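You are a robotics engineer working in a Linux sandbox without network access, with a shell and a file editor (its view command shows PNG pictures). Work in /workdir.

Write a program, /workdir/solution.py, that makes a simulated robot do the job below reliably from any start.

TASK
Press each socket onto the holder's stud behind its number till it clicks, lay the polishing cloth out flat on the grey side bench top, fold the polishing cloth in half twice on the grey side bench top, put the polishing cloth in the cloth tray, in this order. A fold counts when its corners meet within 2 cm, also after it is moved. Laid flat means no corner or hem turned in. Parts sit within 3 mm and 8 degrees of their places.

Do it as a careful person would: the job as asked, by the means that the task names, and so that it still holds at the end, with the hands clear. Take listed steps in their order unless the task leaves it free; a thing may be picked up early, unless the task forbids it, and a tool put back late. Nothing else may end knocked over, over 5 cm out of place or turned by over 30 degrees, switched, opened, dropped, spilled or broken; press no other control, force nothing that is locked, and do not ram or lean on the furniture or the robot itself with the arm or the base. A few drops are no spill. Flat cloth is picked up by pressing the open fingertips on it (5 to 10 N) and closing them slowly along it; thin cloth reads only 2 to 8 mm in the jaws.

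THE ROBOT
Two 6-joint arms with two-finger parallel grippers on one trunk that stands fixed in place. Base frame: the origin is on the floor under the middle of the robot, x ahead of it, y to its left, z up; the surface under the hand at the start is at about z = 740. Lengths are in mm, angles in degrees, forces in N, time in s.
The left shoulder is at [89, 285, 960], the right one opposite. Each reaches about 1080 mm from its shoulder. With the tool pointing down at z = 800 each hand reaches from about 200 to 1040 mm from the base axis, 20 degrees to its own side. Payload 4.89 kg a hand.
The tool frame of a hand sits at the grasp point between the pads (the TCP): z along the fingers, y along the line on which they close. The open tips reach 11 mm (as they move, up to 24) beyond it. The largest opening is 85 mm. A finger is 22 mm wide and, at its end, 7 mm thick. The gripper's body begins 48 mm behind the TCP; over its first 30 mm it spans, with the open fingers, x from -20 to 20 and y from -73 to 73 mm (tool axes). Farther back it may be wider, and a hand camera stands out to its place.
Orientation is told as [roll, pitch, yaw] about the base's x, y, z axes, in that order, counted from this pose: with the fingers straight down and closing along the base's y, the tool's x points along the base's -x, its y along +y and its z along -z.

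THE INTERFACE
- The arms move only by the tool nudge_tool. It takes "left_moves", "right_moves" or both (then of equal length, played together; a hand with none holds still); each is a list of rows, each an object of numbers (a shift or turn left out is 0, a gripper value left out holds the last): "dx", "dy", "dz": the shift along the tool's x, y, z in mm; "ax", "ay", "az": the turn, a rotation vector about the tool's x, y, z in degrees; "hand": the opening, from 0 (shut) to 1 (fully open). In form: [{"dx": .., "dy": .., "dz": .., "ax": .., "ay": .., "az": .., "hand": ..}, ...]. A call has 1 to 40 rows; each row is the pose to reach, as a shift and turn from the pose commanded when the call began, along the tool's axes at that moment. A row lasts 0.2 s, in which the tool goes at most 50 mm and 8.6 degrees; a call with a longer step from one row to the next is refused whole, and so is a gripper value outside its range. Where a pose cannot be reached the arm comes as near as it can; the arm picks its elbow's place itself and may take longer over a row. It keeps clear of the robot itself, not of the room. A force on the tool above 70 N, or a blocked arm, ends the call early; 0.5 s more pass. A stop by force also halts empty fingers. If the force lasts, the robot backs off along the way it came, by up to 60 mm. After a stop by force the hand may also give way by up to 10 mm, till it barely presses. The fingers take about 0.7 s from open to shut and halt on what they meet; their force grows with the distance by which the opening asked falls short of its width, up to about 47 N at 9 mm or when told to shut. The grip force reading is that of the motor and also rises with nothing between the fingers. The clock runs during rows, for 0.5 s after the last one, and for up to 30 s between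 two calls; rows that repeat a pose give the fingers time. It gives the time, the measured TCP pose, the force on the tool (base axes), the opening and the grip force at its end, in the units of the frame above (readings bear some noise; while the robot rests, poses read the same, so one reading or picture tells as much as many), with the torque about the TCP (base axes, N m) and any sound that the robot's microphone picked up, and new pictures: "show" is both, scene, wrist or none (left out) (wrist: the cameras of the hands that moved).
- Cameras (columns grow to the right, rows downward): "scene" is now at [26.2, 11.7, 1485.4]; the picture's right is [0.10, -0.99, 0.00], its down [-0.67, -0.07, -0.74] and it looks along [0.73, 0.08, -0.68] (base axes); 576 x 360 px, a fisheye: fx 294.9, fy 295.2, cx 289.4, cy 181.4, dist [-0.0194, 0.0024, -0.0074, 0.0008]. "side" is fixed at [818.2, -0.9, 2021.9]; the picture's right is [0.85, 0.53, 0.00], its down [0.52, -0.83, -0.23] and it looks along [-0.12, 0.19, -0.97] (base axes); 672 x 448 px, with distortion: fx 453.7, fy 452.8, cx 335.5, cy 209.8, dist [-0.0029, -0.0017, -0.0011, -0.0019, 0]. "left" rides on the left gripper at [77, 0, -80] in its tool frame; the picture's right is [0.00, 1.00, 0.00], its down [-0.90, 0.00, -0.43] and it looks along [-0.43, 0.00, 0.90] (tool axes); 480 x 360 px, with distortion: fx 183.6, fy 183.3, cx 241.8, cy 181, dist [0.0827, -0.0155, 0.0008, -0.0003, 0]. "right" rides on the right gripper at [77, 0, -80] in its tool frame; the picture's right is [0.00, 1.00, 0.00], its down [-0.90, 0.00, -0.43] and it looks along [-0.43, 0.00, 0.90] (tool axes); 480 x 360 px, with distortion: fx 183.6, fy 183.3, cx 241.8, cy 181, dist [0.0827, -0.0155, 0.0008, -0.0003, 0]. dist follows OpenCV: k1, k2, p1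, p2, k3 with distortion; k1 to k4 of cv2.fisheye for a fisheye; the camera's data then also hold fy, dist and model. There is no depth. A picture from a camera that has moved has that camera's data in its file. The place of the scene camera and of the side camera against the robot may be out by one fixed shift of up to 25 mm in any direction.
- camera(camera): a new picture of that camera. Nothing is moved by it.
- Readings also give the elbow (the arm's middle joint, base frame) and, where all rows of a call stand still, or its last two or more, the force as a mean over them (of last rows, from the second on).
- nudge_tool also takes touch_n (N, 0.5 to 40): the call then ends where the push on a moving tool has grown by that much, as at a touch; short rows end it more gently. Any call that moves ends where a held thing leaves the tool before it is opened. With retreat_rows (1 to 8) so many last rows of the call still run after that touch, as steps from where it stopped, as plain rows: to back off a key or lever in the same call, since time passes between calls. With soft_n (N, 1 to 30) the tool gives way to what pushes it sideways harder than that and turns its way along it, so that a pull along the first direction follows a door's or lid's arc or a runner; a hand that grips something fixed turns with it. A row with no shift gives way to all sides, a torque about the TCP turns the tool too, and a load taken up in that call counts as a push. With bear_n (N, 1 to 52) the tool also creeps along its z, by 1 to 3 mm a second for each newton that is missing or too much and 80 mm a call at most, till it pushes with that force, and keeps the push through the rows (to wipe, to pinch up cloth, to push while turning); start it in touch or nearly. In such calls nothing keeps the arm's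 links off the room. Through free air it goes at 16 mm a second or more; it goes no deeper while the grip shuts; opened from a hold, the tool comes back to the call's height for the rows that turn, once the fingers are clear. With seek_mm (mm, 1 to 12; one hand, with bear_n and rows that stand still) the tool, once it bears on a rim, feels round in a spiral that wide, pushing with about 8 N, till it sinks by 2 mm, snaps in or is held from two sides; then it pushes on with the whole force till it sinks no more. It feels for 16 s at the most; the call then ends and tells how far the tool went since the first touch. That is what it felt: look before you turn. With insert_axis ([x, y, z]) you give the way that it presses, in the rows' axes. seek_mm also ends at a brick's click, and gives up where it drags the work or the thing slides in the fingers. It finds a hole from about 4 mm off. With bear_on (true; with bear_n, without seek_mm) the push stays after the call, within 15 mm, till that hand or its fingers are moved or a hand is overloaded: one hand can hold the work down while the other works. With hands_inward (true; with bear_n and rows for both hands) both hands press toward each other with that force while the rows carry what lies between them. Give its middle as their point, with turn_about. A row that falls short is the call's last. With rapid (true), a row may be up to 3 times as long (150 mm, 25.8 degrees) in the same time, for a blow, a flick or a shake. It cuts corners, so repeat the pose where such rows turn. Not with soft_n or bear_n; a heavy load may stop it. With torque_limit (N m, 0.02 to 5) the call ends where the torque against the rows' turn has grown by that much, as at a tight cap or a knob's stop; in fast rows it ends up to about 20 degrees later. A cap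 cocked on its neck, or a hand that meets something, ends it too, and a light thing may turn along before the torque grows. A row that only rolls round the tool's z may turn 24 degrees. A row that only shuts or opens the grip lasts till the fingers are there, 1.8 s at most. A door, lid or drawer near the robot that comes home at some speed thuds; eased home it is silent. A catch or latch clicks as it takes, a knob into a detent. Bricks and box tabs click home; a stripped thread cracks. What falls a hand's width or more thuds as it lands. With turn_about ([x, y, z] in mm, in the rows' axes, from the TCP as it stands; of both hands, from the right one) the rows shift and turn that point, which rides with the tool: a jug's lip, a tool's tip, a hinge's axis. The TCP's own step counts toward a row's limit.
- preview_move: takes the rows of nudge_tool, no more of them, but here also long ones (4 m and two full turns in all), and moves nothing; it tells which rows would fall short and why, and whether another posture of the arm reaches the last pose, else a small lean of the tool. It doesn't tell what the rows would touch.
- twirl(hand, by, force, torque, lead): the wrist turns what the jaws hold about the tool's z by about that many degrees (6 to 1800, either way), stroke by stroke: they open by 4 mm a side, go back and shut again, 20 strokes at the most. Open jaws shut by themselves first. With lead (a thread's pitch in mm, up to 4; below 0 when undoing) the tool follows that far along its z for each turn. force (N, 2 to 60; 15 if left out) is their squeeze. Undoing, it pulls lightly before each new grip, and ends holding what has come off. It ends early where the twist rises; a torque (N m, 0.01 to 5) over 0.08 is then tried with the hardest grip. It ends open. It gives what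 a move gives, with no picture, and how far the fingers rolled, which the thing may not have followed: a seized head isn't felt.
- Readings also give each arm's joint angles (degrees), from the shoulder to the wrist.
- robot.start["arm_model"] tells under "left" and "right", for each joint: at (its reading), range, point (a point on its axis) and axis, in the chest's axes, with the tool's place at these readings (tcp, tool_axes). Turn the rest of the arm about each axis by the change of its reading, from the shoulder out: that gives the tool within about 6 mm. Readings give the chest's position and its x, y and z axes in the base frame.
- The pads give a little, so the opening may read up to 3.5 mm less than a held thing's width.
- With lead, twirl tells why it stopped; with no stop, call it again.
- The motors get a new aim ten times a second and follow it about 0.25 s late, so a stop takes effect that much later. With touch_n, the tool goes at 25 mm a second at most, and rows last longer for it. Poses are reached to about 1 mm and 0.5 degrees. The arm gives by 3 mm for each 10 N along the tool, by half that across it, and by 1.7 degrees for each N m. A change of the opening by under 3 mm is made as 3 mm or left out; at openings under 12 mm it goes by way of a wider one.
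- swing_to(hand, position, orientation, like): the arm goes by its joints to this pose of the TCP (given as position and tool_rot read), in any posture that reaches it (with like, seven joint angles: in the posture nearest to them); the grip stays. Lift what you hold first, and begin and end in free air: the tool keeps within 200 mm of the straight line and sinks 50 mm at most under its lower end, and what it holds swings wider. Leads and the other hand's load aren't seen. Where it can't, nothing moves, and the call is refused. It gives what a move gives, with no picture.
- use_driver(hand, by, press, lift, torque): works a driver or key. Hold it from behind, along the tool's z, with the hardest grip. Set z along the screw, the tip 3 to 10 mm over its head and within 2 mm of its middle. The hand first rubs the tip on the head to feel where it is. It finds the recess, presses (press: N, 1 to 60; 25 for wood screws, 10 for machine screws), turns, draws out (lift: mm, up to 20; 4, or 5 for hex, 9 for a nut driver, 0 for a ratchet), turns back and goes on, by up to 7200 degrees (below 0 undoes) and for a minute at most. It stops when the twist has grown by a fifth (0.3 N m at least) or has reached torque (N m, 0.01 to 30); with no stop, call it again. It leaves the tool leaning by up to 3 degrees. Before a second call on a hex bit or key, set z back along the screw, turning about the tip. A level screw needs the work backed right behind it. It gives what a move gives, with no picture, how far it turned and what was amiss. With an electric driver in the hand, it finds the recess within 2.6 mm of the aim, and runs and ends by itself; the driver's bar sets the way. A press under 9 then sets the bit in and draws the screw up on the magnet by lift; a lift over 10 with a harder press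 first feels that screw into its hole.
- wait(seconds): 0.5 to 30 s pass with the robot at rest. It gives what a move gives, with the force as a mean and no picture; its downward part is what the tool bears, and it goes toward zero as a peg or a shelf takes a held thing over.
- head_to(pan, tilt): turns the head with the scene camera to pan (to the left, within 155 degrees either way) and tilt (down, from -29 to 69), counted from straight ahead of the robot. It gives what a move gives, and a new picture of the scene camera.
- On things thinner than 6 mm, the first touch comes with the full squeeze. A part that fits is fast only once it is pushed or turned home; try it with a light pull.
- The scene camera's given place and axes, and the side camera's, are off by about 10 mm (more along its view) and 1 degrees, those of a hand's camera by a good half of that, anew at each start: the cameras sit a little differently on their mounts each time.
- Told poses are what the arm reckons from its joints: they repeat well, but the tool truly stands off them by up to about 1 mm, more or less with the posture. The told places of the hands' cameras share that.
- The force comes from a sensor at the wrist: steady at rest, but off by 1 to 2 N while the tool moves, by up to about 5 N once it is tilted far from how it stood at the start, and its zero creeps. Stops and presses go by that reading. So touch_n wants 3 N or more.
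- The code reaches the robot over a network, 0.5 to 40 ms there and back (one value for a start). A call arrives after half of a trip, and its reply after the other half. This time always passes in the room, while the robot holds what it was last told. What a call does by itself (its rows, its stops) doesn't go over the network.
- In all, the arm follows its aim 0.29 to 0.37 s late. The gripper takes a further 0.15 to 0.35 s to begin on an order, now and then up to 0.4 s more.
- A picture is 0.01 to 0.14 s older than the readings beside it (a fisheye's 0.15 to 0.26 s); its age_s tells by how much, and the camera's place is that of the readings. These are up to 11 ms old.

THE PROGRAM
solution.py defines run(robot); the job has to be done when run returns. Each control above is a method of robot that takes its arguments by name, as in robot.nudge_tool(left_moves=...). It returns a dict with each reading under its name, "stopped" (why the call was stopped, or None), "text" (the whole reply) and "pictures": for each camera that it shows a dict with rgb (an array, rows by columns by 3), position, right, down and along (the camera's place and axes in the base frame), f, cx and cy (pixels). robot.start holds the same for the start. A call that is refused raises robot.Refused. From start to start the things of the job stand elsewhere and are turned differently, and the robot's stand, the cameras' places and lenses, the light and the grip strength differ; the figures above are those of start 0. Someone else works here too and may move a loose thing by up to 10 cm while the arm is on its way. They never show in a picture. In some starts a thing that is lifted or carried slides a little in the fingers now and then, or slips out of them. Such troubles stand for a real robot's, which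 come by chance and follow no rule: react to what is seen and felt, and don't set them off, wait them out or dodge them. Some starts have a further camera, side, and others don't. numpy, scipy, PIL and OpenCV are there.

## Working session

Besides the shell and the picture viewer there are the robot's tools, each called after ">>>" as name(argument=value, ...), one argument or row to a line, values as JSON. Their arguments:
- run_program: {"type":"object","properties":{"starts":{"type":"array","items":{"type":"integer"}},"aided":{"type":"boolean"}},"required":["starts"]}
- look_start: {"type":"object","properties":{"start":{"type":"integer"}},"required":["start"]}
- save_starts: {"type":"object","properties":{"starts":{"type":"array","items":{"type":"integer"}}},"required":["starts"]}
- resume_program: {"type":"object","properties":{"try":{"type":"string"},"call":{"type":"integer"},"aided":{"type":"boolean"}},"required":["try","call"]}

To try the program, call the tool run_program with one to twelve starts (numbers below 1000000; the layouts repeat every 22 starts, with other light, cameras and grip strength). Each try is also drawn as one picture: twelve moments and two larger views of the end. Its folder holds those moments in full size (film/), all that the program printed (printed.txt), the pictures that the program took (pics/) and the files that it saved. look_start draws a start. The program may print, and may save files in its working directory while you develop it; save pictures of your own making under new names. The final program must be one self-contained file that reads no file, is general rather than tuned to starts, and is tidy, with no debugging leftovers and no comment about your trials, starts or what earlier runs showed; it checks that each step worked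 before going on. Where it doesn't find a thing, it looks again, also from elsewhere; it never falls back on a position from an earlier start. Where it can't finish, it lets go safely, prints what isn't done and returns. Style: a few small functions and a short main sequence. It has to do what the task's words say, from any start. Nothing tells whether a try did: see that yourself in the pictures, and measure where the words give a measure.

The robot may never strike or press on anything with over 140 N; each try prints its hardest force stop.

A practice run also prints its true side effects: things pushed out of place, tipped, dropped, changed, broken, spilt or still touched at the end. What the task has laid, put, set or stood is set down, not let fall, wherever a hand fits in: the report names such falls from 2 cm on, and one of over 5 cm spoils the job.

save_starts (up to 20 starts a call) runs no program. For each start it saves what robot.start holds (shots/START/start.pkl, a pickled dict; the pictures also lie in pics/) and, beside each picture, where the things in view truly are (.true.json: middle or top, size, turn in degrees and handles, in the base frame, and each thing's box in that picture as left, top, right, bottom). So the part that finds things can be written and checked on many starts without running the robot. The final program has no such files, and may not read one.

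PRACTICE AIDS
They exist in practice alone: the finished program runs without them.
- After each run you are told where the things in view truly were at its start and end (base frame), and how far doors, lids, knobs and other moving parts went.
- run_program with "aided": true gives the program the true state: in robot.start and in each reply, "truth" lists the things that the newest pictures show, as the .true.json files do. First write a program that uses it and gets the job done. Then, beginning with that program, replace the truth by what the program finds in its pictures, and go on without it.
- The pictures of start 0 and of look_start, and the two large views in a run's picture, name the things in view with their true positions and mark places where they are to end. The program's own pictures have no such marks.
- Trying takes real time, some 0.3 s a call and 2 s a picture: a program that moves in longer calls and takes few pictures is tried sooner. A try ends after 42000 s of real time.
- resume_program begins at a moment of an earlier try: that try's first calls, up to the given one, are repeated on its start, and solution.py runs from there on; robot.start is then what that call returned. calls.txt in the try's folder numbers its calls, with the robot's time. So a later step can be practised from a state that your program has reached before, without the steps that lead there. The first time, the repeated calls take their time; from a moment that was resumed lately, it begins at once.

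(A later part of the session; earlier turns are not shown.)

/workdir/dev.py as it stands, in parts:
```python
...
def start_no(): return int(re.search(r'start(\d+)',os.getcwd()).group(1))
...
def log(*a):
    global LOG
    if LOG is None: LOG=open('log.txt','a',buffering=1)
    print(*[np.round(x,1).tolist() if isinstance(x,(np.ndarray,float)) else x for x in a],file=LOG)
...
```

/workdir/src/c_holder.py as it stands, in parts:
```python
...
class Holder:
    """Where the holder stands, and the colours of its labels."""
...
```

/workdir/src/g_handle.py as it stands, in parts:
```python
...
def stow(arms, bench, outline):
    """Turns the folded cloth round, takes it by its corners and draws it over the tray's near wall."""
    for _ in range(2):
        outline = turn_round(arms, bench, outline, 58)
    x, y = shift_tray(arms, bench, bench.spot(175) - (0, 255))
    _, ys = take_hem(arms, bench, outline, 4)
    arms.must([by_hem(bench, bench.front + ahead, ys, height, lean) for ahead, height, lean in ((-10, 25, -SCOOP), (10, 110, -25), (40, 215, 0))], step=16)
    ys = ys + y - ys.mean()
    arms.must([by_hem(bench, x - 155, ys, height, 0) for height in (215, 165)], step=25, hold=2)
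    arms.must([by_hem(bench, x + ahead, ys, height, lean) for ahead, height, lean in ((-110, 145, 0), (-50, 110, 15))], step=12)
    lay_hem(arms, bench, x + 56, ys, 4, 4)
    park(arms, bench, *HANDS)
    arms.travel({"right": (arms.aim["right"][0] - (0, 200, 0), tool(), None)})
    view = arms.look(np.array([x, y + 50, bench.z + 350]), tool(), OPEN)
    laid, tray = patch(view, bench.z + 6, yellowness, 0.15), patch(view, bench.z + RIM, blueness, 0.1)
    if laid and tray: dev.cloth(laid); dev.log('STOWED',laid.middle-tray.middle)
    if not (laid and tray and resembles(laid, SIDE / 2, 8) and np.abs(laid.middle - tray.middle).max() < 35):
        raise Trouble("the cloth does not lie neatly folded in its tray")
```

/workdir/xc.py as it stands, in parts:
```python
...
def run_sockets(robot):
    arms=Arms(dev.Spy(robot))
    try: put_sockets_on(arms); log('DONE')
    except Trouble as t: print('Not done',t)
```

```bash
cd /workdir && cat src/h_spread.py src/i_main.py; cat dev.py
```

```text
# ---------------------------------------------------------------- spreading the cloth

def pinching(bench, grips, lean, height):
    """Poses above {hand: (spot, outward)} that close across the line between the spots, the outer finger a little lower."""
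    yaw = bearing(grips["left"][0] - grips["right"][0]) - 90
    return {hand: tip_pose(hand, at(spot, bench.z + height),
                           leaned(tool(hand_yaw(hand, wrap(yaw)) + yaw), heading(yaw), math.copysign(lean, heading(yaw) @ outward)), 40)
            for hand, (spot, outward) in grips.items()}


def hand_yaw(hand, swing):
    """The yaw at which a hand closes along x and from which it can swing that far."""
    return -90 * SIDES[hand] if swing * SIDES[hand] > -45 else 90 * SIDES[hand]


def holds_on(bench, outline):
    """For each tip of the cloth: a spot to pinch with room for the fingers, the way it points, how like a corner it is (0 to 1)."""
    inner = outline.ring - 13 * outline.normals()
    inner = inner[bench.free(inner)]
    holds = []
    for place, angle, outward in outline.tips(widest=150) if len(inner) else []:
        wanted = place - 19 * outward
        spot = wanted if bench.free(wanted) else inner[np.linalg.norm(inner - wanted, axis=1).argmin()]
        holds.append((spot, outward, math.exp(-((angle - 92) / 35) ** 2 - math.dist(spot, wanted) / 20)))
    return holds


def choose_grips(arms, bench, outline, tried):
    """The two tips that look most like neighbouring corners, as {hand: (spot, outward)}. tried holds (spots, penalty) of earlier pairs."""
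    holds = holds_on(bench, outline)
    nearest = min([spot[0] for spot, *_ in holds], default=0)
    def worth(pair):
        (left, _, one), (right, _, other) = pair
        over = math.dist(left, right) - (SIDE - 30)
        again = sum(penalty for olds, penalty in tried if max(min(math.dist(spot, old) for old in olds) for spot in (left, right)) < 45)
        return (one + other + 2 * math.exp(-(over / (25 if over > 0 else 90)) ** 2) + 0.6 * math.exp(-(min(left[0], right[0]) - nearest) / 40)
                - abs(wrap(bearing(left - right) - 90)) / 300 - again)
    pairs = [(left, right) for left, right in itertools.permutations(holds, 2) if left[0][1] > right[0][1] - 30 and math.dist(left[0], right[0]) > 110]
    for pair in sorted(pairs, key=worth, reverse=True):
        grips = {hand: hold[:2] for hand, hold in zip(HANDS, pair)}
        low = pinching(bench, grips, 0, 0)
        if all(axes[2, 2] < -0.995 for _, axes, _ in low.values()) and arms.can([pinching(bench, grips, 3, 120), low]):
            dev.chosen(pair,worth(pair))
            return grips
    return None


def pinch(arms, above):
    """Presses the open fingertips on the cloth, closes them along it and lifts it a little. above gives the poses for a height.

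    Unless every hand has it, lets go again."""
    hands = list(above(0))
    def raised(height, gap):
        return {hand: (arms.aim[hand][0] + height * UP, None, gap) for hand in hands}
    arms.must([above(120), above(45)], step=30)
    arms.go([above(5)], step=5, touch_n=8)
    arms.go([raised(0, 40)], hold=5, bear_n=8)
    arms.go([raised(0, gap) for gap in (31, 22, 13, 5)], bear_n=8)
    arms.go([raised(0, 0), raised(25, 0)], step=12)
    if holding(arms, hands):
        return True
    dev.log('MISSED',[arms.gap(h) for h in hands])
    arms.go([raised(-15, 0), raised(-15, 40), raised(90, 40)], step=25)
    return False


def lay_out(arms, bench, left, right):
    """Lifts the pinched cloth till it hangs, draws it taut, and lays it out over the front edge. Gives where it was let go."""
    start, swing = (left + right) / 2, wrap(bearing(left - right) - 90)
    span, front = math.dist(left, right) - 4, bench.spot(-40)
    def poses(middle, height, span, yaw=0.0, gap=0.0):
        return {hand: tip_pose(hand, at(middle + SIDES[hand] * span / 2 * heading(yaw + 90), bench.z + height), tool(hand_yaw(hand, swing) + yaw), gap)
                for hand in HANDS}
    arms.must([poses(start + share * (bench.spot(60) - start), 130 + 230 * share, span, swing * (1 - share)) for share in np.linspace(0, 1, 6)], step=30, hold=1)
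    arms.go([poses(bench.spot(60), 360, max(span, SIDE + 25))], step=3, touch_n=3)
    span = arms.pose("left")[0][1] - arms.pose("right")[0][1] - 6
    dev.log('SPAN',span,[arms.gap(h) for h in HANDS])
    arms.must([poses(front, height, span) for height in (330, 250)], step=25, hold=1)
    arms.must([poses(front + (x, 0), height, span) for x, height in ((90, 240), (280, 50), (362, 16))], step=20, hold=1)
    arms.go([poses(front + (377, 0), 18, span, 0, 30)], hold=1)
    arms.go([poses(front + (385, 0), 120, span, 0, 30)], step=25)
    return [front + (362, side * span / 2) for side in (1, -1)]


def fetch(arms, bench, outline):
    """Pinches the cloth up with one hand, away from the tray's walls, and draws it out over the middle of the strip."""
    points = Chart(outline.middle, 200, bench.z, 10).points.reshape(-1, 3)[:, :2]
    points = points[(points[:, 0] > bench.front + 15) & (points[:, 1] < bench.left - 30) & (abs(abs(points - bench.tray).max(1) - TRAY / 2) > 35)]
    spot = max(points, default=bench.spot(50),
               key=lambda point: min(cv2.pointPolygonTest(outline.ring.astype(np.float32), point.tolist(), True), 40) - point[0] / 50)
    hand = "left" if spot[1] > bench.spot(0)[1] else "right"
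    def pose(place, height, gap=40):
        return {hand: tip_pose(hand, at(place, bench.z + height), tool(), gap)}
    park(arms, bench, *HANDS)
    if pinch(arms, lambda height: pose(spot, height)):
        arms.must([pose(spot, 330, 0), pose(bench.spot(70), 330, 0), pose(bench.spot(120), 200, 0), pose(bench.spot(290), 20, 0)], step=25)
        arms.go([pose(bench.spot(290), height) for height in (20, 120)], step=25)


def lies_flat(bench, outline, slack):
    return (outline.area > 0.965 * SIDE ** 2 and max(outline.flaws()) < slack and np.abs(outline.sides() - SIDE).max() < 15
            and outline.ring[:, 0].min() > bench.front)


def spread(arms, bench):
    """Lays the cloth out again and again, each time by its likeliest two corners, till it lies flat. Gives its outline."""
    tried, misses = [], 0
    for count in range(12):
        outline = look_at_cloth(arms, bench)
        if lies_flat(bench, outline, 7 + count / 4):
            return outline
        grips = choose_grips(arms, bench, outline, tried)
        if grips is None:
            fetch(arms, bench, outline)
            continue
        spots, lean = [spot for spot, _ in grips.values()], (3, 6, 1)[misses % 3]
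        if pinch(arms, lambda height: pinching(bench, grips, lean, height)):
            tried, misses = [(lay_out(arms, bench, *spots), 2.0)], 0
        else:
            tried, misses = tried + [(spots, 0.5)], misses + 1
    raise Trouble("the cloth could not be laid out flat")


# ---------------------------------------------------------------- the job

def let_down(arms, x=None):
    """Lowers what the hands still hold till it touches, at this x if one is given. Opens them and lifts them clear."""
    def shifted(hands, shift, gap=None):
        return [{hand: (arms.aim[hand][0] + shift, None, gap and min(arms.gap(hand) + gap, OPEN)) for hand in hands}]
    hands = [hand for hand in HANDS if arms.gap(hand) > 0.9 and arms.reading[hand + "_grasp_force"] > 10]
    if hands:
        if x is not None:
            arms.go(shifted(hands, 100 * UP), step=20)
            arms.go(shifted(hands, at((x - arms.aim[hands[0]][0][0], 0), 0)), step=20)
        arms.go(shifted(hands, -500 * UP), step=10, touch_n=5)
        arms.go(shifted(hands, 3 * UP, 15))
        arms.go(shifted(hands, 120 * UP), step=20)


def put_sockets_on(arms):
    """Gives the holder."""
    arms.travel({"right": (at((520, -420), TOP + 290), tool(), OPEN)})
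    holder = Holder(TOP - BENCH)
    locate_holder(arms, holder)
    feel_plate(arms, holder)
    if not any(calibrate(arms, holder) for _ in range(3)):
        raise Trouble("the holder's labels could not be made out")
    dev.log('CAL',True,str(np.round(arms.mount,3).tolist()),holder.z)
    missing = fit_sockets(arms, holder)
    if missing:
        raise Trouble(f"sockets {missing} are not on their studs")
    return holder


def put_cloth_away(arms, bench):
    """Spreads, folds and stows the cloth; whenever a check fails, begins again with spreading it. The tray ends where it stood."""
    dev.log('BENCH',bench.z,bench.front,bench.left)
    arms.halt_on_loss = False
    home, aside = plan_room(arms, bench)
    try:
        for rounds_left in range(5, -1, -1):
            try:
                bench.right = shift_tray(arms, bench, aside)[1] + TRAY / 2
                dev.log('STRIP',bench.right,bench.left)
                flat = spread(arms, bench)
                dev.log('FLAT')
                half = fold(arms, bench, flat, layers=1, beyond=2)
                quarter = fold(arms, bench, turn_round(arms, bench, half, 0), layers=2, beyond=-3)
                return stow(arms, bench, quarter)
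            except (Trouble, arms.robot.Refused) as trouble:
                dev.log('REDO',trouble)
                let_down(arms, bench.front + 200)
                if not rounds_left:
                    raise
    finally:
        shift_tray(arms, bench, *home)


def run(robot):
    arms = Arms(robot)
    undone = "the sockets and the cloth"
    try:
        holder = put_sockets_on(arms)
        undone = "the cloth"
        put_cloth_away(arms, find_bench(arms, holder))
        dev.log('DONE')
    except (Trouble, robot.Refused) as trouble:
        let_down(arms)
        print(f"Not done: {undone}, as {trouble}.")
import os,re,time,pickle,glob,json,sys,traceback
import numpy as np, cv2
def load(ns,parts='*'):
    for f in sorted(glob.glob('/workdir/src/*.py')):
        exec(compile(open(f).read(),f,'exec'),ns)
def start_no(): return int(re.search(r'start(\d+)',os.getcwd()).group(1))
LOG=None
def log(*a):
    global LOG
    if LOG is None: LOG=open('log.txt','a',buffering=1)
    print(*[np.round(x,1).tolist() if isinstance(x,(np.ndarray,float)) else x for x in a],file=LOG)
KNOWN=re.compile(r"^(time|(left|right)_(position|tool_rot|contact_force|moment|finger_gap|grasp_force|joint angles|elbow)|chest|head pan|(left|right) joints allow|taken|(left|right)_mean force)")
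class Spy:
    def __init__(s,robot): globals()['SPY']=s; s.r=robot; s.start=robot.start; s.Refused=robot.Refused; s.n=0; s.truth=robot.start.get('truth'); s.pics=[]
    def __getattr__(s,name):
        def call(**kw):
            t=time.time(); r=getattr(s.r,name)(**kw); s.n+=1
            if name=='preview_move': log(f'#{s.n} preview',r['text'][:150]); return r
            who=[f.name for f in traceback.extract_stack()[:-1] if '/src/' in f.filename and f.name not in('go','move')][-1:]
            line=f"#{s.n} {name[:6]} {''.join(who)} t={r.get('time')} ({time.time()-t:.0f}s)"
            for h in ('left','right'):
                if h+'_moves' in kw:
                    line+=f" {h[0].upper()}{np.round(r[h+'_position'],1).tolist()} r{np.round(r[h+'_tool_rot']).astype(int).tolist()} F{r[h+'_contact_force']} g{r[h+'_finger_gap']}/{r[h+'_grasp_force']:.0f}".replace(', ',',')
            line+=''.join(f' {k}={v}' for k,v in kw.items() if not k.endswith('moves'))
            line+=' '+' | '.join(l[:230] for l in r['text'].split('\n') if l and not KNOWN.match(l))
            log(line)
            if r.get('pictures'):
                s.truth=r.get('truth',s.truth)
                if s.truth:
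                    c=[t for t in s.truth if t['name']=='polishing cloth']
                    if c and getattr(s.r,'x',1) and s.__dict__.get('lastc')!=c[0]['own_corners']:
                        s.lastc=c[0]['own_corners']; log('    CLOTH',np.array(c[0]['own_corners']).astype(int).tolist(),str(c[0]['lies_open']),c[0]['top_z'])
                for c,p in r['pictures'].items():
                    pickle.dump(dict(p,truth=r.get('truth'),reading={k:v for k,v in r.items() if k not in('pictures','truth','text')}),open(f'p{s.n:03d}_{c}.pkl','wb'))
            return r
        return call
    def thing(s,name): return [t for t in s.truth if t['name']==name][0]
class AidedBench:
    def __init__(s,spy):
        b=np.array(spy.thing('grey side bench top')['top']); s.z=740.; s.front=b[0]-327.5; s.left=b[1]+150; s.right=b[1]-540
        s.spread=np.array([s.front+190,s.left-205])
def aided_tray(ns,arms,spy,bench):
    t=spy.thing('cloth tray inside'); c=np.array(t['top'][:2]); n=ns['heading'](-90+ns['wrap'](t['yaw']+90,90))
    R=ns['tool'](ns['wrap'](ns['bearing'](n)+90,180)); p=c+n*115; at=ns['at']; q=p+[0,bench.right+125-c[1]]
    arms.go([{'right':(at(p,860),R,35)},{'right':(at(p,783),R,35)}])
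    arms.move('right',gap=0,show='wrist')
    arms.move('right',at(q,784),step=20)
    arms.move('right',gap=35); arms.move('right',at(q,880))
def run_no(): return int(os.path.basename(os.getcwd())[:3])
def snap(spy,name='left'):
    return spy.camera(camera=name)
SPY=None
def cloth(o):
    pickle.dump(o.ring,open(f'o{SPY.n:03d}.ring','wb'))
    log('OUTLINE',SPY.n if SPY else '',f'area {o.area/335**2:.3f}',o.corners(),'sides',o.sides(),'flaws',np.array(o.flaws()))
    if SPY and SPY.truth:
        c=[t for t in SPY.truth if t['name']=='polishing cloth']
        if c:
            c=np.array(c[0]['own_corners']); log('CORNERS',[round(float(np.linalg.norm(c[i]-c[j]))) for i,j in ((0,1),(1,2),(2,3),(3,0),(0,2),(1,3))])

def chosen(pair,worth):
    c=np.array([t for t in SPY.truth if t['name']=='polishing cloth'][0]['own_corners'])[:,:2] if SPY.truth else np.zeros((4,2))
    log('CHOSEN',*[f"{np.round(p).tolist()} sq{q:.2f} c{np.linalg.norm(c-p,axis=1).argmin()}@{np.linalg.norm(c-p,axis=1).min():.0f}" for p,_,q in pair],f'worth {worth:.2f}')
def variant():
    return (30,18,-3)
SCORES={}
```

```bash
cd /workdir && cat >> xc.py <<'E'

def run_lean(robot):
    k=dev.start_no()%4
    if k<3:
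        forced=(42,38,34)[k]
        Holder.lean_at=lambda self,place,least: forced if least else 0
        log('FORCED',forced)
    else:
        old=Holder.lean_at
        def spy(self,place,least):
            r=old(self,place,least); log('LEANAT',r); return r
        Holder.lean_at=spy
    run_sockets(robot)
E
sed -i 's/view = arms.look(np.array(\[x, y + 50, bench.z + 350\])/view = arms.look(np.array([x, y + 120, bench.z + 350])/' src/g_handle.py; grep -n "y + 120" src/g_handle.py
cat > solution.py <<'E'
import sys; sys.path.insert(0,'/workdir')
import xc, dev
def run(robot):
    xc.run_lean(robot)
E
grep -h "STOWED" -B8 runs/054_start44/log.txt | cut -c1-330
```

```text
197:    view = arms.look(np.array([x, y + 120, bench.z + 350]), tool(), OPEN)
#442 nudge_ travel t=859.3 (1s) R[618.4,-500.9,1006.8] r[0,0,0] F[-0.1,0.3,0.6] g40.0/0 
#443 nudge_ travel t=862.4 (2s) L[690.1,-144.7,1075.5] r[0,0,-4] F[1.0,0.1,0.1] g85.3/0 left hand out of reach, approached as far as the arm can: row 11 (row 11: joint 3 at its end (1 is at the shoulder); short by 30.0 mm and 2.0 degrees)
#444 nudge_ travel t=863.2 (0s) L[690.4,-146.5,1075.5] r[0,0,-4] F[0.9,0.0,0.0] g85.3/0 left hand out of reach, approached as far as the arm can: row 1 (row 1: joint 3 at its end (1 is at the shoulder); short by 35.0 mm and 2.0 degrees)
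#445 nudge_ travel t=864.0 (0s) L[688.3,-145.3,1082.6] r[0,-1,-4] F[0.6,-0.2,-0.2] g85.3/0 left hand out of reach, approached as far as the arm can: row 1 (row 1: joint 3 at its end (1 is at the shoulder); short by 8.0 mm and 0.0 degrees)
#446 camera look t=None (1s) camera=left 
    CLOTH [[805, -188, 749], [807, -189, 751], [801, -184, 750], [798, -186, 752]] 0.26 760.0
OUTLINE 446 area 0.242 [[642.0, -171.0], [624.0, -338.0], [785.2, -350.2], [806.9, -188.2]] sides [168.0, 161.6, 163.5, 165.8] flaws [4.4, 2.7]
CORNERS [3, 8, 4, 8, 6, 10]
STOWED [10.3, -7.4]
```

>>> run_program(
  starts=[54,55,56,57,58,59,60,63],
  aided=true,
)

```text
start 54: the program ran to its end; ended at 475 s after 270 calls; force stops 0; side effects: none; picture: runs/055_start54/film.png
truly, at the start (base frame, mm): ten millimetre socket middle [570.0, 449.0, 763.0], turned -90.0 degrees; eleven millimetre socket middle [630.0, 425.0, 763.0], turned -53.0 degrees; twelve millimetre socket middle [570.0, 304.0, 763.0], turned -16.0 degrees; thirteen millimetre socket middle [630.0, 328.0, 763.0], turned 21.0 degrees; fourteen millimetre socket middle [630.0, 522.0, 763.0], turned 58.0 degrees; fifteen millimetre socket middle [570.0, 352.0, 763.0], turned 95.0 degrees; seventeen millimetre socket middle [630.0, 376.0, 763.0], turned 132.0 degrees; nineteen millimetre socket middle [570.0, 401.0, 763.0], turned 169.0 degrees; twenty-one millimetre socket middle [630.0, 473.0, 763.0], turned -154.0 degrees; twenty-two millimetre socket middle [570.0, 498.0, 763.0], turned -117.0 degrees; twenty-four millimetre socket middle [630.0, 279.0, 763.0], turned -80.0 degrees; polishing cloth middle [703.0, 9.0, 763.0], its own corners [[708.0, 139.0, 741.0], [690.0, 18.0, 741.0], [652.0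, -111.0, 745.0], [698.0, -96.0, 783.0]], 19% lying open; grey side bench top top [813.0, 95.0, 740.0], turned -90.0 degrees; cloth tray inside top [683.0, -226.0, 744.0], turned -68.0 degrees; cloth tray middle [683.0, -226.0, 757.0], turned -68.0 degrees; draining pan middle [600.0, 400.0, 746.0], turned -90.0 degrees
truly, at the end (base frame, mm): ten millimetre socket middle [807.0, 478.0, 771.0], turned -91.0 degrees; eleven millimetre socket middle [807.0, 436.0, 771.0], turned -53.0 degrees; twelve millimetre socket middle [807.0, 394.0, 771.0], turned -15.0 degrees; thirteen millimetre socket middle [807.0, 352.0, 771.0], turned 20.0 degrees; fourteen millimetre socket middle [807.0, 310.0, 771.0], turned 58.0 degrees; fifteen millimetre socket middle [806.0, 268.0, 771.0], turned 97.0 degrees; seventeen millimetre socket middle [745.0, 476.0, 771.0], turned 132.0 degrees; nineteen millimetre socket middle [745.0, 425.0, 771.0], turned 168.0 degrees; twenty-one millimetre socket middle [745.0, 374.0, 771.0], turned -154.0 degrees; twenty-two millimetre socket middle [745.0, 323.0, 771.0], turned -117.0 degrees; twenty-four millimetre socket middle [744.0, 272.0, 771.0], turned -80.0 degrees; polishing cloth middle [703.0, 9.0, 763.0], its own corners [[708.0, 139.0, 741.0], [690.0, 18.0, 741.0], [652.0, -111.0, 745.0], [698.0, -96.0, 783.0]], 19% lying open; grey side bench top top [813.0, 95.0, 740.0], turned -90.0 degrees; cloth tray inside top [683.0, -226.0, 744.0], turned -68.0 degrees; socket holder middle [767.0, 374.0, 751.0], turned -90.0 degrees; draining pan middle [600.0, 400.0, 746.0], turned -90.0 degrees

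start 55: the program ran to its end; ended at 464 s after 270 calls; force stops 0; side effects: none; picture: runs/055_start55/film.png
truly, at the start (base frame, mm): ten millimetre socket middle [620.0, 399.0, 763.0], turned -90.0 degrees; eleven millimetre socket middle [680.0, 375.0, 763.0], turned -53.0 degrees; twelve millimetre socket middle [620.0, 254.0, 763.0], turned -16.0 degrees; thirteen millimetre socket middle [680.0, 278.0, 763.0], turned 21.0 degrees; fourteen millimetre socket middle [680.0, 472.0, 763.0], turned 58.0 degrees; fifteen millimetre socket middle [620.0, 302.0, 763.0], turned 95.0 degrees; seventeen millimetre socket middle [680.0, 327.0, 763.0], turned 132.0 degrees; nineteen millimetre socket middle [620.0, 351.0, 763.0], turned 169.0 degrees; twenty-one millimetre socket middle [680.0, 423.0, 763.0], turned -154.0 degrees; twenty-two millimetre socket middle [620.0, 448.0, 763.0], turned -117.0 degrees; twenty-four millimetre socket middle [680.0, 229.0, 763.0], turned -80.0 degrees; polishing cloth middle [750.0, -42.0, 760.0], its own corners [[759.0, 89.0, 741.0], [740.0, -32.0, 741.0], [692.0, -165.0, 741.0], [741.0, -145.0, 751.0]], 20% lying open; grey side bench top top [863.0, 45.0, 740.0], turned -90.0 degrees; cloth tray inside top [685.0, -293.0, 744.0], turned -88.0 degrees; draining pan middle [650.0, 350.0, 746.0], turned -90.0 degrees; cloth tray middle [685.0, -293.0, 757.0], turned -88.0 degrees
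truly, at the end (base frame, mm): ten millimetre socket middle [861.0, 430.0, 771.0], turned -90.0 degrees; eleven millimetre socket middle [860.0, 388.0, 771.0], turned -53.0 degrees; twelve millimetre socket middle [859.0, 346.0, 771.0], turned -16.0 degrees; thirteen millimetre socket middle [859.0, 304.0, 771.0], turned 20.0 degrees; fourteen millimetre socket middle [858.0, 262.0, 771.0], turned 55.0 degrees; fifteen millimetre socket middle [857.0, 220.0, 771.0], turned 95.0 degrees; seventeen millimetre socket middle [799.0, 428.0, 771.0], turned 131.0 degrees; nineteen millimetre socket middle [798.0, 377.0, 771.0], turned 169.0 degrees; twenty-one millimetre socket middle [797.0, 326.0, 771.0], turned -155.0 degrees; twenty-two millimetre socket middle [796.0, 275.0, 771.0], turned -118.0 degrees; twenty-four millimetre socket middle [795.0, 224.0, 771.0], turned -81.0 degrees; polishing cloth middle [750.0, -42.0, 760.0], its own corners [[759.0, 89.0, 741.0], [740.0, -32.0, 741.0], [692.0, -165.0, 741.0], [741.0, -145.0, 751.0]], 20% lying open; grey side bench top top [863.0, 45.0, 740.0], turned -90.0 degrees; cloth tray inside top [685.0, -293.0, 744.0], turned -88.0 degrees; socket holder middle [819.0, 326.0, 751.0], turned -91.0 degrees; draining pan middle [650.0, 350.0, 746.0], turned -90.0 degrees

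start 56: the program ran to its end; ended at 520 s after 296 calls; force stops 0; side effects: none; picture: runs/055_start56/film.png
truly, at the start (base frame, mm): ten millimetre socket middle [620.0, 399.0, 763.0], turned -90.0 degrees; eleven millimetre socket middle [680.0, 375.0, 763.0], turned -53.0 degrees; twelve millimetre socket middle [620.0, 253.0, 763.0], turned -16.0 degrees; thirteen millimetre socket middle [680.0, 278.0, 763.0], turned 21.0 degrees; fourteen millimetre socket middle [680.0, 472.0, 763.0], turned 58.0 degrees; fifteen millimetre socket middle [620.0, 302.0, 763.0], turned 95.0 degrees; seventeen millimetre socket middle [680.0, 326.0, 763.0], turned 132.0 degrees; nineteen millimetre socket middle [620.0, 350.0, 763.0], turned 169.0 degrees; twenty-one millimetre socket middle [680.0, 423.0, 763.0], turned -154.0 degrees; twenty-two millimetre socket middle [620.0, 447.0, 763.0], turned -117.0 degrees; twenty-four millimetre socket middle [680.0, 229.0, 763.0], turned -80.0 degrees; polishing cloth middle [759.0, -40.0, 765.0], its own corners [[755.0, 91.0, 741.0], [740.0, -32.0, 741.0], [697.0, -152.0, 745.0], [843.0, -76.0, 741.0]], 23% lying open; grey side bench top top [863.0, 45.0, 740.0], turned -90.0 degrees; cloth tray inside top [726.0, -227.0, 744.0], turned -92.0 degrees; draining pan middle [650.0, 350.0, 746.0], turned -90.0 degrees; cloth tray middle [726.0, -227.0, 757.0], turned -92.0 degrees
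truly, at the end (base frame, mm): ten millimetre socket middle [859.0, 430.0, 771.0], turned -155.0 degrees; eleven millimetre socket middle [859.0, 388.0, 771.0], turned -50.0 degrees; twelve millimetre socket middle [860.0, 346.0, 771.0], turned -13.0 degrees; thirteen millimetre socket middle [860.0, 304.0, 771.0], turned 20.0 degrees; fourteen millimetre socket middle [861.0, 262.0, 771.0], turned 62.0 degrees; fifteen millimetre socket middle [862.0, 220.0, 771.0], turned 98.0 degrees; seventeen millimetre socket middle [797.0, 426.0, 771.0], turned 133.0 degrees; nineteen millimetre socket middle [797.0, 375.0, 771.0], turned 170.0 degrees; twenty-one millimetre socket middle [798.0, 324.0, 771.0], turned -138.0 degrees; twenty-two millimetre socket middle [799.0, 273.0, 771.0], turned -116.0 degrees; twenty-four millimetre socket middle [800.0, 222.0, 771.0], turned -78.0 degrees; polishing cloth middle [759.0, -40.0, 765.0], its own corners [[755.0, 91.0, 741.0], [740.0, -32.0, 741.0], [697.0, -152.0, 745.0], [843.0, -76.0, 741.0]], 23% lying open; grey side bench top top [863.0, 45.0, 740.0], turned -90.0 degrees; cloth tray inside top [726.0, -227.0, 744.0], turned -92.0 degrees; socket holder middle [820.0, 325.0, 751.0], turned -89.0 degrees; draining pan middle [650.0, 350.0, 746.0], turned -90.0 degrees

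start 57: the program ran to its end; ended at 599 s after 358 calls; force stops 0; side effects: none; picture: runs/055_start57/film.png
truly, at the start (base frame, mm): ten millimetre socket middle [620.0, 399.0, 763.0], turned -90.0 degrees; eleven millimetre socket middle [680.0, 375.0, 763.0], turned -53.0 degrees; twelve millimetre socket middle [620.0, 253.0, 763.0], turned -16.0 degrees; thirteen millimetre socket middle [680.0, 278.0, 763.0], turned 21.0 degrees; fourteen millimetre socket middle [680.0, 472.0, 763.0], turned 58.0 degrees; fifteen millimetre socket middle [620.0, 302.0, 763.0], turned 95.0 degrees; seventeen millimetre socket middle [680.0, 326.0, 763.0], turned 132.0 degrees; nineteen millimetre socket middle [620.0, 350.0, 763.0], turned 169.0 degrees; twenty-one millimetre socket middle [680.0, 423.0, 763.0], turned -154.0 degrees; twenty-two millimetre socket middle [620.0, 447.0, 763.0], turned -117.0 degrees; twenty-four millimetre socket middle [680.0, 229.0, 763.0], turned -80.0 degrees; polishing cloth middle [742.0, -32.0, 763.0], its own corners [[759.0, 88.0, 741.0], [738.0, -32.0, 741.0], [693.0, -145.0, 769.0], [685.0, 11.0, 774.0]], 20% lying open; grey side bench top top [863.0, 45.0, 740.0], turned -90.0 degrees; cloth tray inside top [705.0, -267.0, 744.0], turned -100.0 degrees; draining pan middle [650.0, 350.0, 746.0], turned -90.0 degrees; cloth tray middle [705.0, -267.0, 757.0], turned -100.0 degrees
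truly, at the end (base frame, mm): ten millimetre socket middle [858.0, 430.0, 771.0], turned -89.0 degrees; eleven millimetre socket middle [858.0, 388.0, 771.0], turned -52.0 degrees; twelve millimetre socket middle [858.0, 346.0, 771.0], turned -16.0 degrees; thirteen millimetre socket middle [858.0, 304.0, 771.0], turned 22.0 degrees; fourteen millimetre socket middle [859.0, 262.0, 771.0], turned 59.0 degrees; fifteen millimetre socket middle [655.0, 303.0, 755.0], turned 167.0 degrees; seventeen millimetre socket middle [796.0, 427.0, 771.0], turned 103.0 degrees; nineteen millimetre socket middle [796.0, 376.0, 771.0], turned 170.0 degrees; twenty-one millimetre socket middle [796.0, 325.0, 771.0], turned -154.0 degrees; twenty-two millimetre socket middle [796.0, 274.0, 771.0], turned -117.0 degrees; twenty-four millimetre socket middle [797.0, 223.0, 771.0], turned -80.0 degrees; polishing cloth middle [742.0, -32.0, 763.0], its own corners [[759.0, 88.0, 741.0], [738.0, -32.0, 741.0], [693.0, -145.0, 769.0], [685.0, 11.0, 774.0]], 20% lying open; grey side bench top top [863.0, 45.0, 740.0], turned -90.0 degrees; cloth tray inside top [705.0, -267.0, 744.0], turned -100.0 degrees; socket holder middle [818.0, 325.0, 751.0], turned -90.0 degrees; green work shorts middle [1051.0, -16.0, 770.0], its own corners (two of the hem, then the upper outer ends) [[1002.0, -7.0, 741.0], [1006.0, -118.0, 741.0], [1124.0, -139.0, 744.0], [1148.0, 2.0, 743.0]], the middle of its top edge [1074.0, -96.0, 741.0], 19% lying open
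Not done sockets [15] are not on their studs

start 58: the program ran to its end; ended at 485 s after 296 calls; force stops 0; side effects: none; picture: runs/055_start58/film.png
truly, at the start (base frame, mm): ten millimetre socket middle [570.0, 449.0, 763.0], turned -90.0 degrees; eleven millimetre socket middle [630.0, 425.0, 763.0], turned -53.0 degrees; twelve millimetre socket middle [570.0, 304.0, 763.0], turned -16.0 degrees; thirteen millimetre socket middle [630.0, 328.0, 763.0], turned 21.0 degrees; fourteen millimetre socket middle [630.0, 522.0, 763.0], turned 58.0 degrees; fifteen millimetre socket middle [570.0, 352.0, 763.0], turned 95.0 degrees; seventeen millimetre socket middle [630.0, 376.0, 763.0], turned 132.0 degrees; nineteen millimetre socket middle [570.0, 401.0, 763.0], turned 169.0 degrees; twenty-one millimetre socket middle [630.0, 473.0, 763.0], turned -154.0 degrees; twenty-two millimetre socket middle [570.0, 498.0, 763.0], turned -117.0 degrees; twenty-four millimetre socket middle [630.0, 279.0, 763.0], turned -80.0 degrees; polishing cloth middle [700.0, 8.0, 760.0], its own corners [[709.0, 138.0, 741.0], [690.0, 18.0, 741.0], [642.0, -115.0, 741.0], [689.0, -96.0, 752.0]], 20% lying open; grey side bench top top [813.0, 95.0, 740.0], turned -90.0 degrees; cloth tray inside top [652.0, -291.0, 744.0], turned -91.0 degrees; draining pan middle [600.0, 400.0, 746.0], turned -90.0 degrees; socket holder middle [770.0, 375.0, 751.0], turned -90.0 degrees
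truly, at the end (base frame, mm): ten millimetre socket middle [807.0, 480.0, 771.0], turned -89.0 degrees; eleven millimetre socket middle [807.0, 438.0, 771.0], turned -52.0 degrees; twelve millimetre socket middle [808.0, 396.0, 771.0], turned -16.0 degrees; thirteen millimetre socket middle [808.0, 354.0, 771.0], turned 20.0 degrees; fourteen millimetre socket middle [809.0, 312.0, 771.0], turned 59.0 degrees; fifteen millimetre socket middle [809.0, 270.0, 771.0], turned 96.0 degrees; seventeen millimetre socket middle [745.0, 476.0, 771.0], turned 133.0 degrees; nineteen millimetre socket middle [745.0, 425.0, 771.0], turned 170.0 degrees; twenty-one millimetre socket middle [746.0, 374.0, 771.0], turned -153.0 degrees; twenty-two millimetre socket middle [747.0, 323.0, 771.0], turned -115.0 degrees; twenty-four millimetre socket middle [747.0, 272.0, 771.0], turned -79.0 degrees; polishing cloth middle [700.0, 8.0, 760.0], its own corners [[709.0, 138.0, 741.0], [690.0, 18.0, 741.0], [642.0, -115.0, 741.0], [689.0, -96.0, 752.0]], 20% lying open; grey side bench top top [813.0, 95.0, 740.0], turned -90.0 degrees; cloth tray inside top [652.0, -291.0, 744.0], turned -91.0 degrees; socket holder middle [768.0, 375.0, 751.0], turned -89.0 degrees; draining pan middle [600.0, 400.0, 746.0], turned -90.0 degrees

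start 59: the program ran to its end; ended at 485 s after 270 calls; force stops 0; side effects: none; picture: runs/055_start59/film.png
truly, at the start (base frame, mm): ten millimetre socket middle [520.0, 399.0, 763.0], turned -90.0 degrees; eleven millimetre socket middle [580.0, 375.0, 763.0], turned -53.0 degrees; twelve millimetre socket middle [520.0, 254.0, 763.0], turned -16.0 degrees; thirteen millimetre socket middle [580.0, 278.0, 763.0], turned 21.0 degrees; fourteen millimetre socket middle [580.0, 472.0, 763.0], turned 58.0 degrees; fifteen millimetre socket middle [520.0, 302.0, 763.0], turned 95.0 degrees; seventeen millimetre socket middle [580.0, 326.0, 763.0], turned 132.0 degrees; nineteen millimetre socket middle [520.0, 351.0, 763.0], turned 169.0 degrees; twenty-one millimetre socket middle [580.0, 423.0, 763.0], turned -154.0 degrees; twenty-two millimetre socket middle [520.0, 448.0, 763.0], turned -117.0 degrees; twenty-four millimetre socket middle [580.0, 229.0, 763.0], turned -80.0 degrees; polishing cloth middle [650.0, -42.0, 760.0], its own corners [[659.0, 88.0, 741.0], [640.0, -32.0, 741.0], [592.0, -165.0, 741.0], [639.0, -146.0, 752.0]], 20% lying open; grey side bench top top [763.0, 45.0, 740.0], turned -90.0 degrees; cloth tray inside top [574.0, -338.0, 744.0], turned -86.0 degrees; draining pan middle [550.0, 350.0, 746.0], turned -90.0 degrees; cloth tray middle [574.0, -338.0, 757.0], turned -86.0 degrees
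truly, at the end (base frame, mm): ten millimetre socket middle [756.0, 428.0, 771.0], turned -90.0 degrees; eleven millimetre socket middle [756.0, 386.0, 771.0], turned -54.0 degrees; twelve millimetre socket middle [755.0, 344.0, 771.0], turned -16.0 degrees; thirteen millimetre socket middle [755.0, 302.0, 771.0], turned 21.0 degrees; fourteen millimetre socket middle [754.0, 260.0, 771.0], turned 58.0 degrees; fifteen millimetre socket middle [754.0, 218.0, 771.0], turned 95.0 degrees; seventeen millimetre socket middle [694.0, 426.0, 771.0], turned 132.0 degrees; nineteen millimetre socket middle [693.0, 375.0, 771.0], turned 168.0 degrees; twenty-one millimetre socket middle [693.0, 324.0, 771.0], turned -154.0 degrees; twenty-two millimetre socket middle [692.0, 273.0, 771.0], turned -118.0 degrees; twenty-four millimetre socket middle [692.0, 222.0, 771.0], turned -80.0 degrees; polishing cloth middle [650.0, -42.0, 760.0], its own corners [[659.0, 88.0, 741.0], [640.0, -32.0, 741.0], [592.0, -165.0, 741.0], [639.0, -146.0, 752.0]], 20% lying open; grey side bench top top [763.0, 45.0, 740.0], turned -90.0 degrees; cloth tray inside top [574.0, -338.0, 744.0], turned -86.0 degrees; socket holder middle [715.0, 324.0, 751.0], turned -91.0 degrees; draining pan middle [550.0, 350.0, 746.0], turned -90.0 degrees

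start 60: the program ran to its end; ended at 558 s after 318 calls; force stops 0; side effects: none; picture: runs/055_start60/film.png
truly, at the start (base frame, mm): ten millimetre socket middle [570.0, 499.0, 763.0], turned -90.0 degrees; eleven millimetre socket middle [630.0, 475.0, 763.0], turned -53.0 degrees; twelve millimetre socket middle [570.0, 354.0, 763.0], turned -16.0 degrees; thirteen millimetre socket middle [630.0, 378.0, 763.0], turned 21.0 degrees; fourteen millimetre socket middle [630.0, 572.0, 763.0], turned 58.0 degrees; fifteen millimetre socket middle [570.0, 402.0, 763.0], turned 95.0 degrees; seventeen millimetre socket middle [630.0, 426.0, 763.0], turned 132.0 degrees; nineteen millimetre socket middle [560.0, 446.0, 757.0], turned -75.0 degrees; twenty-one millimetre socket middle [630.0, 523.0, 763.0], turned -154.0 degrees; twenty-two millimetre socket middle [570.0, 548.0, 763.0], turned -117.0 degrees; twenty-four millimetre socket middle [630.0, 329.0, 763.0], turned -80.0 degrees; polishing cloth middle [698.0, 61.0, 762.0], its own corners [[709.0, 188.0, 741.0], [690.0, 68.0, 741.0], [638.0, -51.0, 749.0], [656.0, -25.0, 756.0]], 18% lying open; grey side bench top top [813.0, 145.0, 740.0], turned -90.0 degrees; cloth tray inside top [680.0, -194.0, 744.0], turned -110.0 degrees; draining pan middle [600.0, 450.0, 746.0], turned -90.0 degrees; cloth tray middle [680.0, -194.0, 757.0], turned -110.0 degrees
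truly, at the end (base frame, mm): ten millimetre socket middle [808.0, 530.0, 771.0], turned -89.0 degrees; eleven millimetre socket middle [808.0, 488.0, 771.0], turned -53.0 degrees; twelve millimetre socket middle [808.0, 446.0, 771.0], turned -15.0 degrees; thirteen millimetre socket middle [808.0, 404.0, 771.0], turned 20.0 degrees; fourteen millimetre socket middle [809.0, 362.0, 771.0], turned 58.0 degrees; fifteen millimetre socket middle [809.0, 320.0, 771.0], turned 95.0 degrees; seventeen millimetre socket middle [746.0, 527.0, 771.0], turned 132.0 degrees; nineteen millimetre socket middle [746.0, 476.0, 771.0], turned -78.0 degrees; twenty-one millimetre socket middle [746.0, 425.0, 771.0], turned -153.0 degrees; twenty-two millimetre socket middle [746.0, 374.0, 771.0], turned -117.0 degrees; twenty-four millimetre socket middle [747.0, 323.0, 771.0], turned -80.0 degrees; polishing cloth middle [698.0, 61.0, 762.0], its own corners [[709.0, 188.0, 741.0], [690.0, 68.0, 741.0], [638.0, -51.0, 749.0], [656.0, -25.0, 756.0]], 18% lying open; grey side bench top top [813.0, 145.0, 740.0], turned -90.0 degrees; cloth tray inside top [680.0, -194.0, 744.0], turned -110.0 degrees; socket holder middle [768.0, 425.0, 751.0], turned -90.0 degrees; draining pan middle [609.0, 451.0, 746.0], turned -90.0 degrees

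start 63: the program ran to its end; ended at 471 s after 270 calls; force stops 0; side effects: none; picture: runs/055_start63/film.png
truly, at the start (base frame, mm): ten millimetre socket middle [520.0, 449.0, 763.0], turned -90.0 degrees; eleven millimetre socket middle [580.0, 425.0, 763.0], turned -53.0 degrees; twelve millimetre socket middle [520.0, 304.0, 763.0], turned -16.0 degrees; thirteen millimetre socket middle [580.0, 328.0, 763.0], turned 21.0 degrees; fourteen millimetre socket middle [580.0, 522.0, 763.0], turned 58.0 degrees; fifteen millimetre socket middle [520.0, 352.0, 763.0], turned 95.0 degrees; seventeen millimetre socket middle [580.0, 376.0, 763.0], turned 132.0 degrees; nineteen millimetre socket middle [520.0, 401.0, 763.0], turned 169.0 degrees; twenty-one millimetre socket middle [580.0, 473.0, 763.0], turned -154.0 degrees; twenty-two millimetre socket middle [520.0, 498.0, 763.0], turned -117.0 degrees; twenty-four millimetre socket middle [580.0, 279.0, 763.0], turned -80.0 degrees; polishing cloth middle [650.0, 8.0, 760.0], its own corners [[659.0, 138.0, 741.0], [640.0, 18.0, 741.0], [592.0, -115.0, 741.0], [639.0, -96.0, 752.0]], 20% lying open; grey side bench top top [763.0, 95.0, 740.0], turned -90.0 degrees; cloth tray inside top [611.0, -277.0, 744.0], turned -68.0 degrees; draining pan middle [550.0, 400.0, 746.0], turned -90.0 degrees; cloth tray middle [611.0, -277.0, 757.0], turned -68.0 degrees
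truly, at the end (base frame, mm): ten millimetre socket middle [763.0, 480.0, 771.0], turned -90.0 degrees; eleven millimetre socket middle [763.0, 438.0, 771.0], turned -53.0 degrees; twelve millimetre socket middle [763.0, 396.0, 771.0], turned -16.0 degrees; thirteen millimetre socket middle [762.0, 354.0, 771.0], turned 21.0 degrees; fourteen millimetre socket middle [762.0, 312.0, 771.0], turned 58.0 degrees; fifteen millimetre socket middle [762.0, 270.0, 771.0], turned 94.0 degrees; seventeen millimetre socket middle [701.0, 477.0, 771.0], turned 132.0 degrees; nineteen millimetre socket middle [701.0, 426.0, 771.0], turned 168.0 degrees; twenty-one millimetre socket middle [700.0, 375.0, 771.0], turned -154.0 degrees; twenty-two millimetre socket middle [700.0, 324.0, 771.0], turned -117.0 degrees; twenty-four millimetre socket middle [700.0, 273.0, 771.0], turned -81.0 degrees; polishing cloth middle [650.0, 8.0, 760.0], its own corners [[659.0, 138.0, 741.0], [640.0, 18.0, 741.0], [592.0, -115.0, 741.0], [639.0, -96.0, 752.0]], 20% lying open; grey side bench top top [763.0, 95.0, 740.0], turned -90.0 degrees; cloth tray inside top [611.0, -277.0, 744.0], turned -68.0 degrees; socket holder middle [722.0, 375.0, 751.0], turned -90.0 degrees; draining pan middle [550.0, 400.0, 746.0], turned -90.0 degrees
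```

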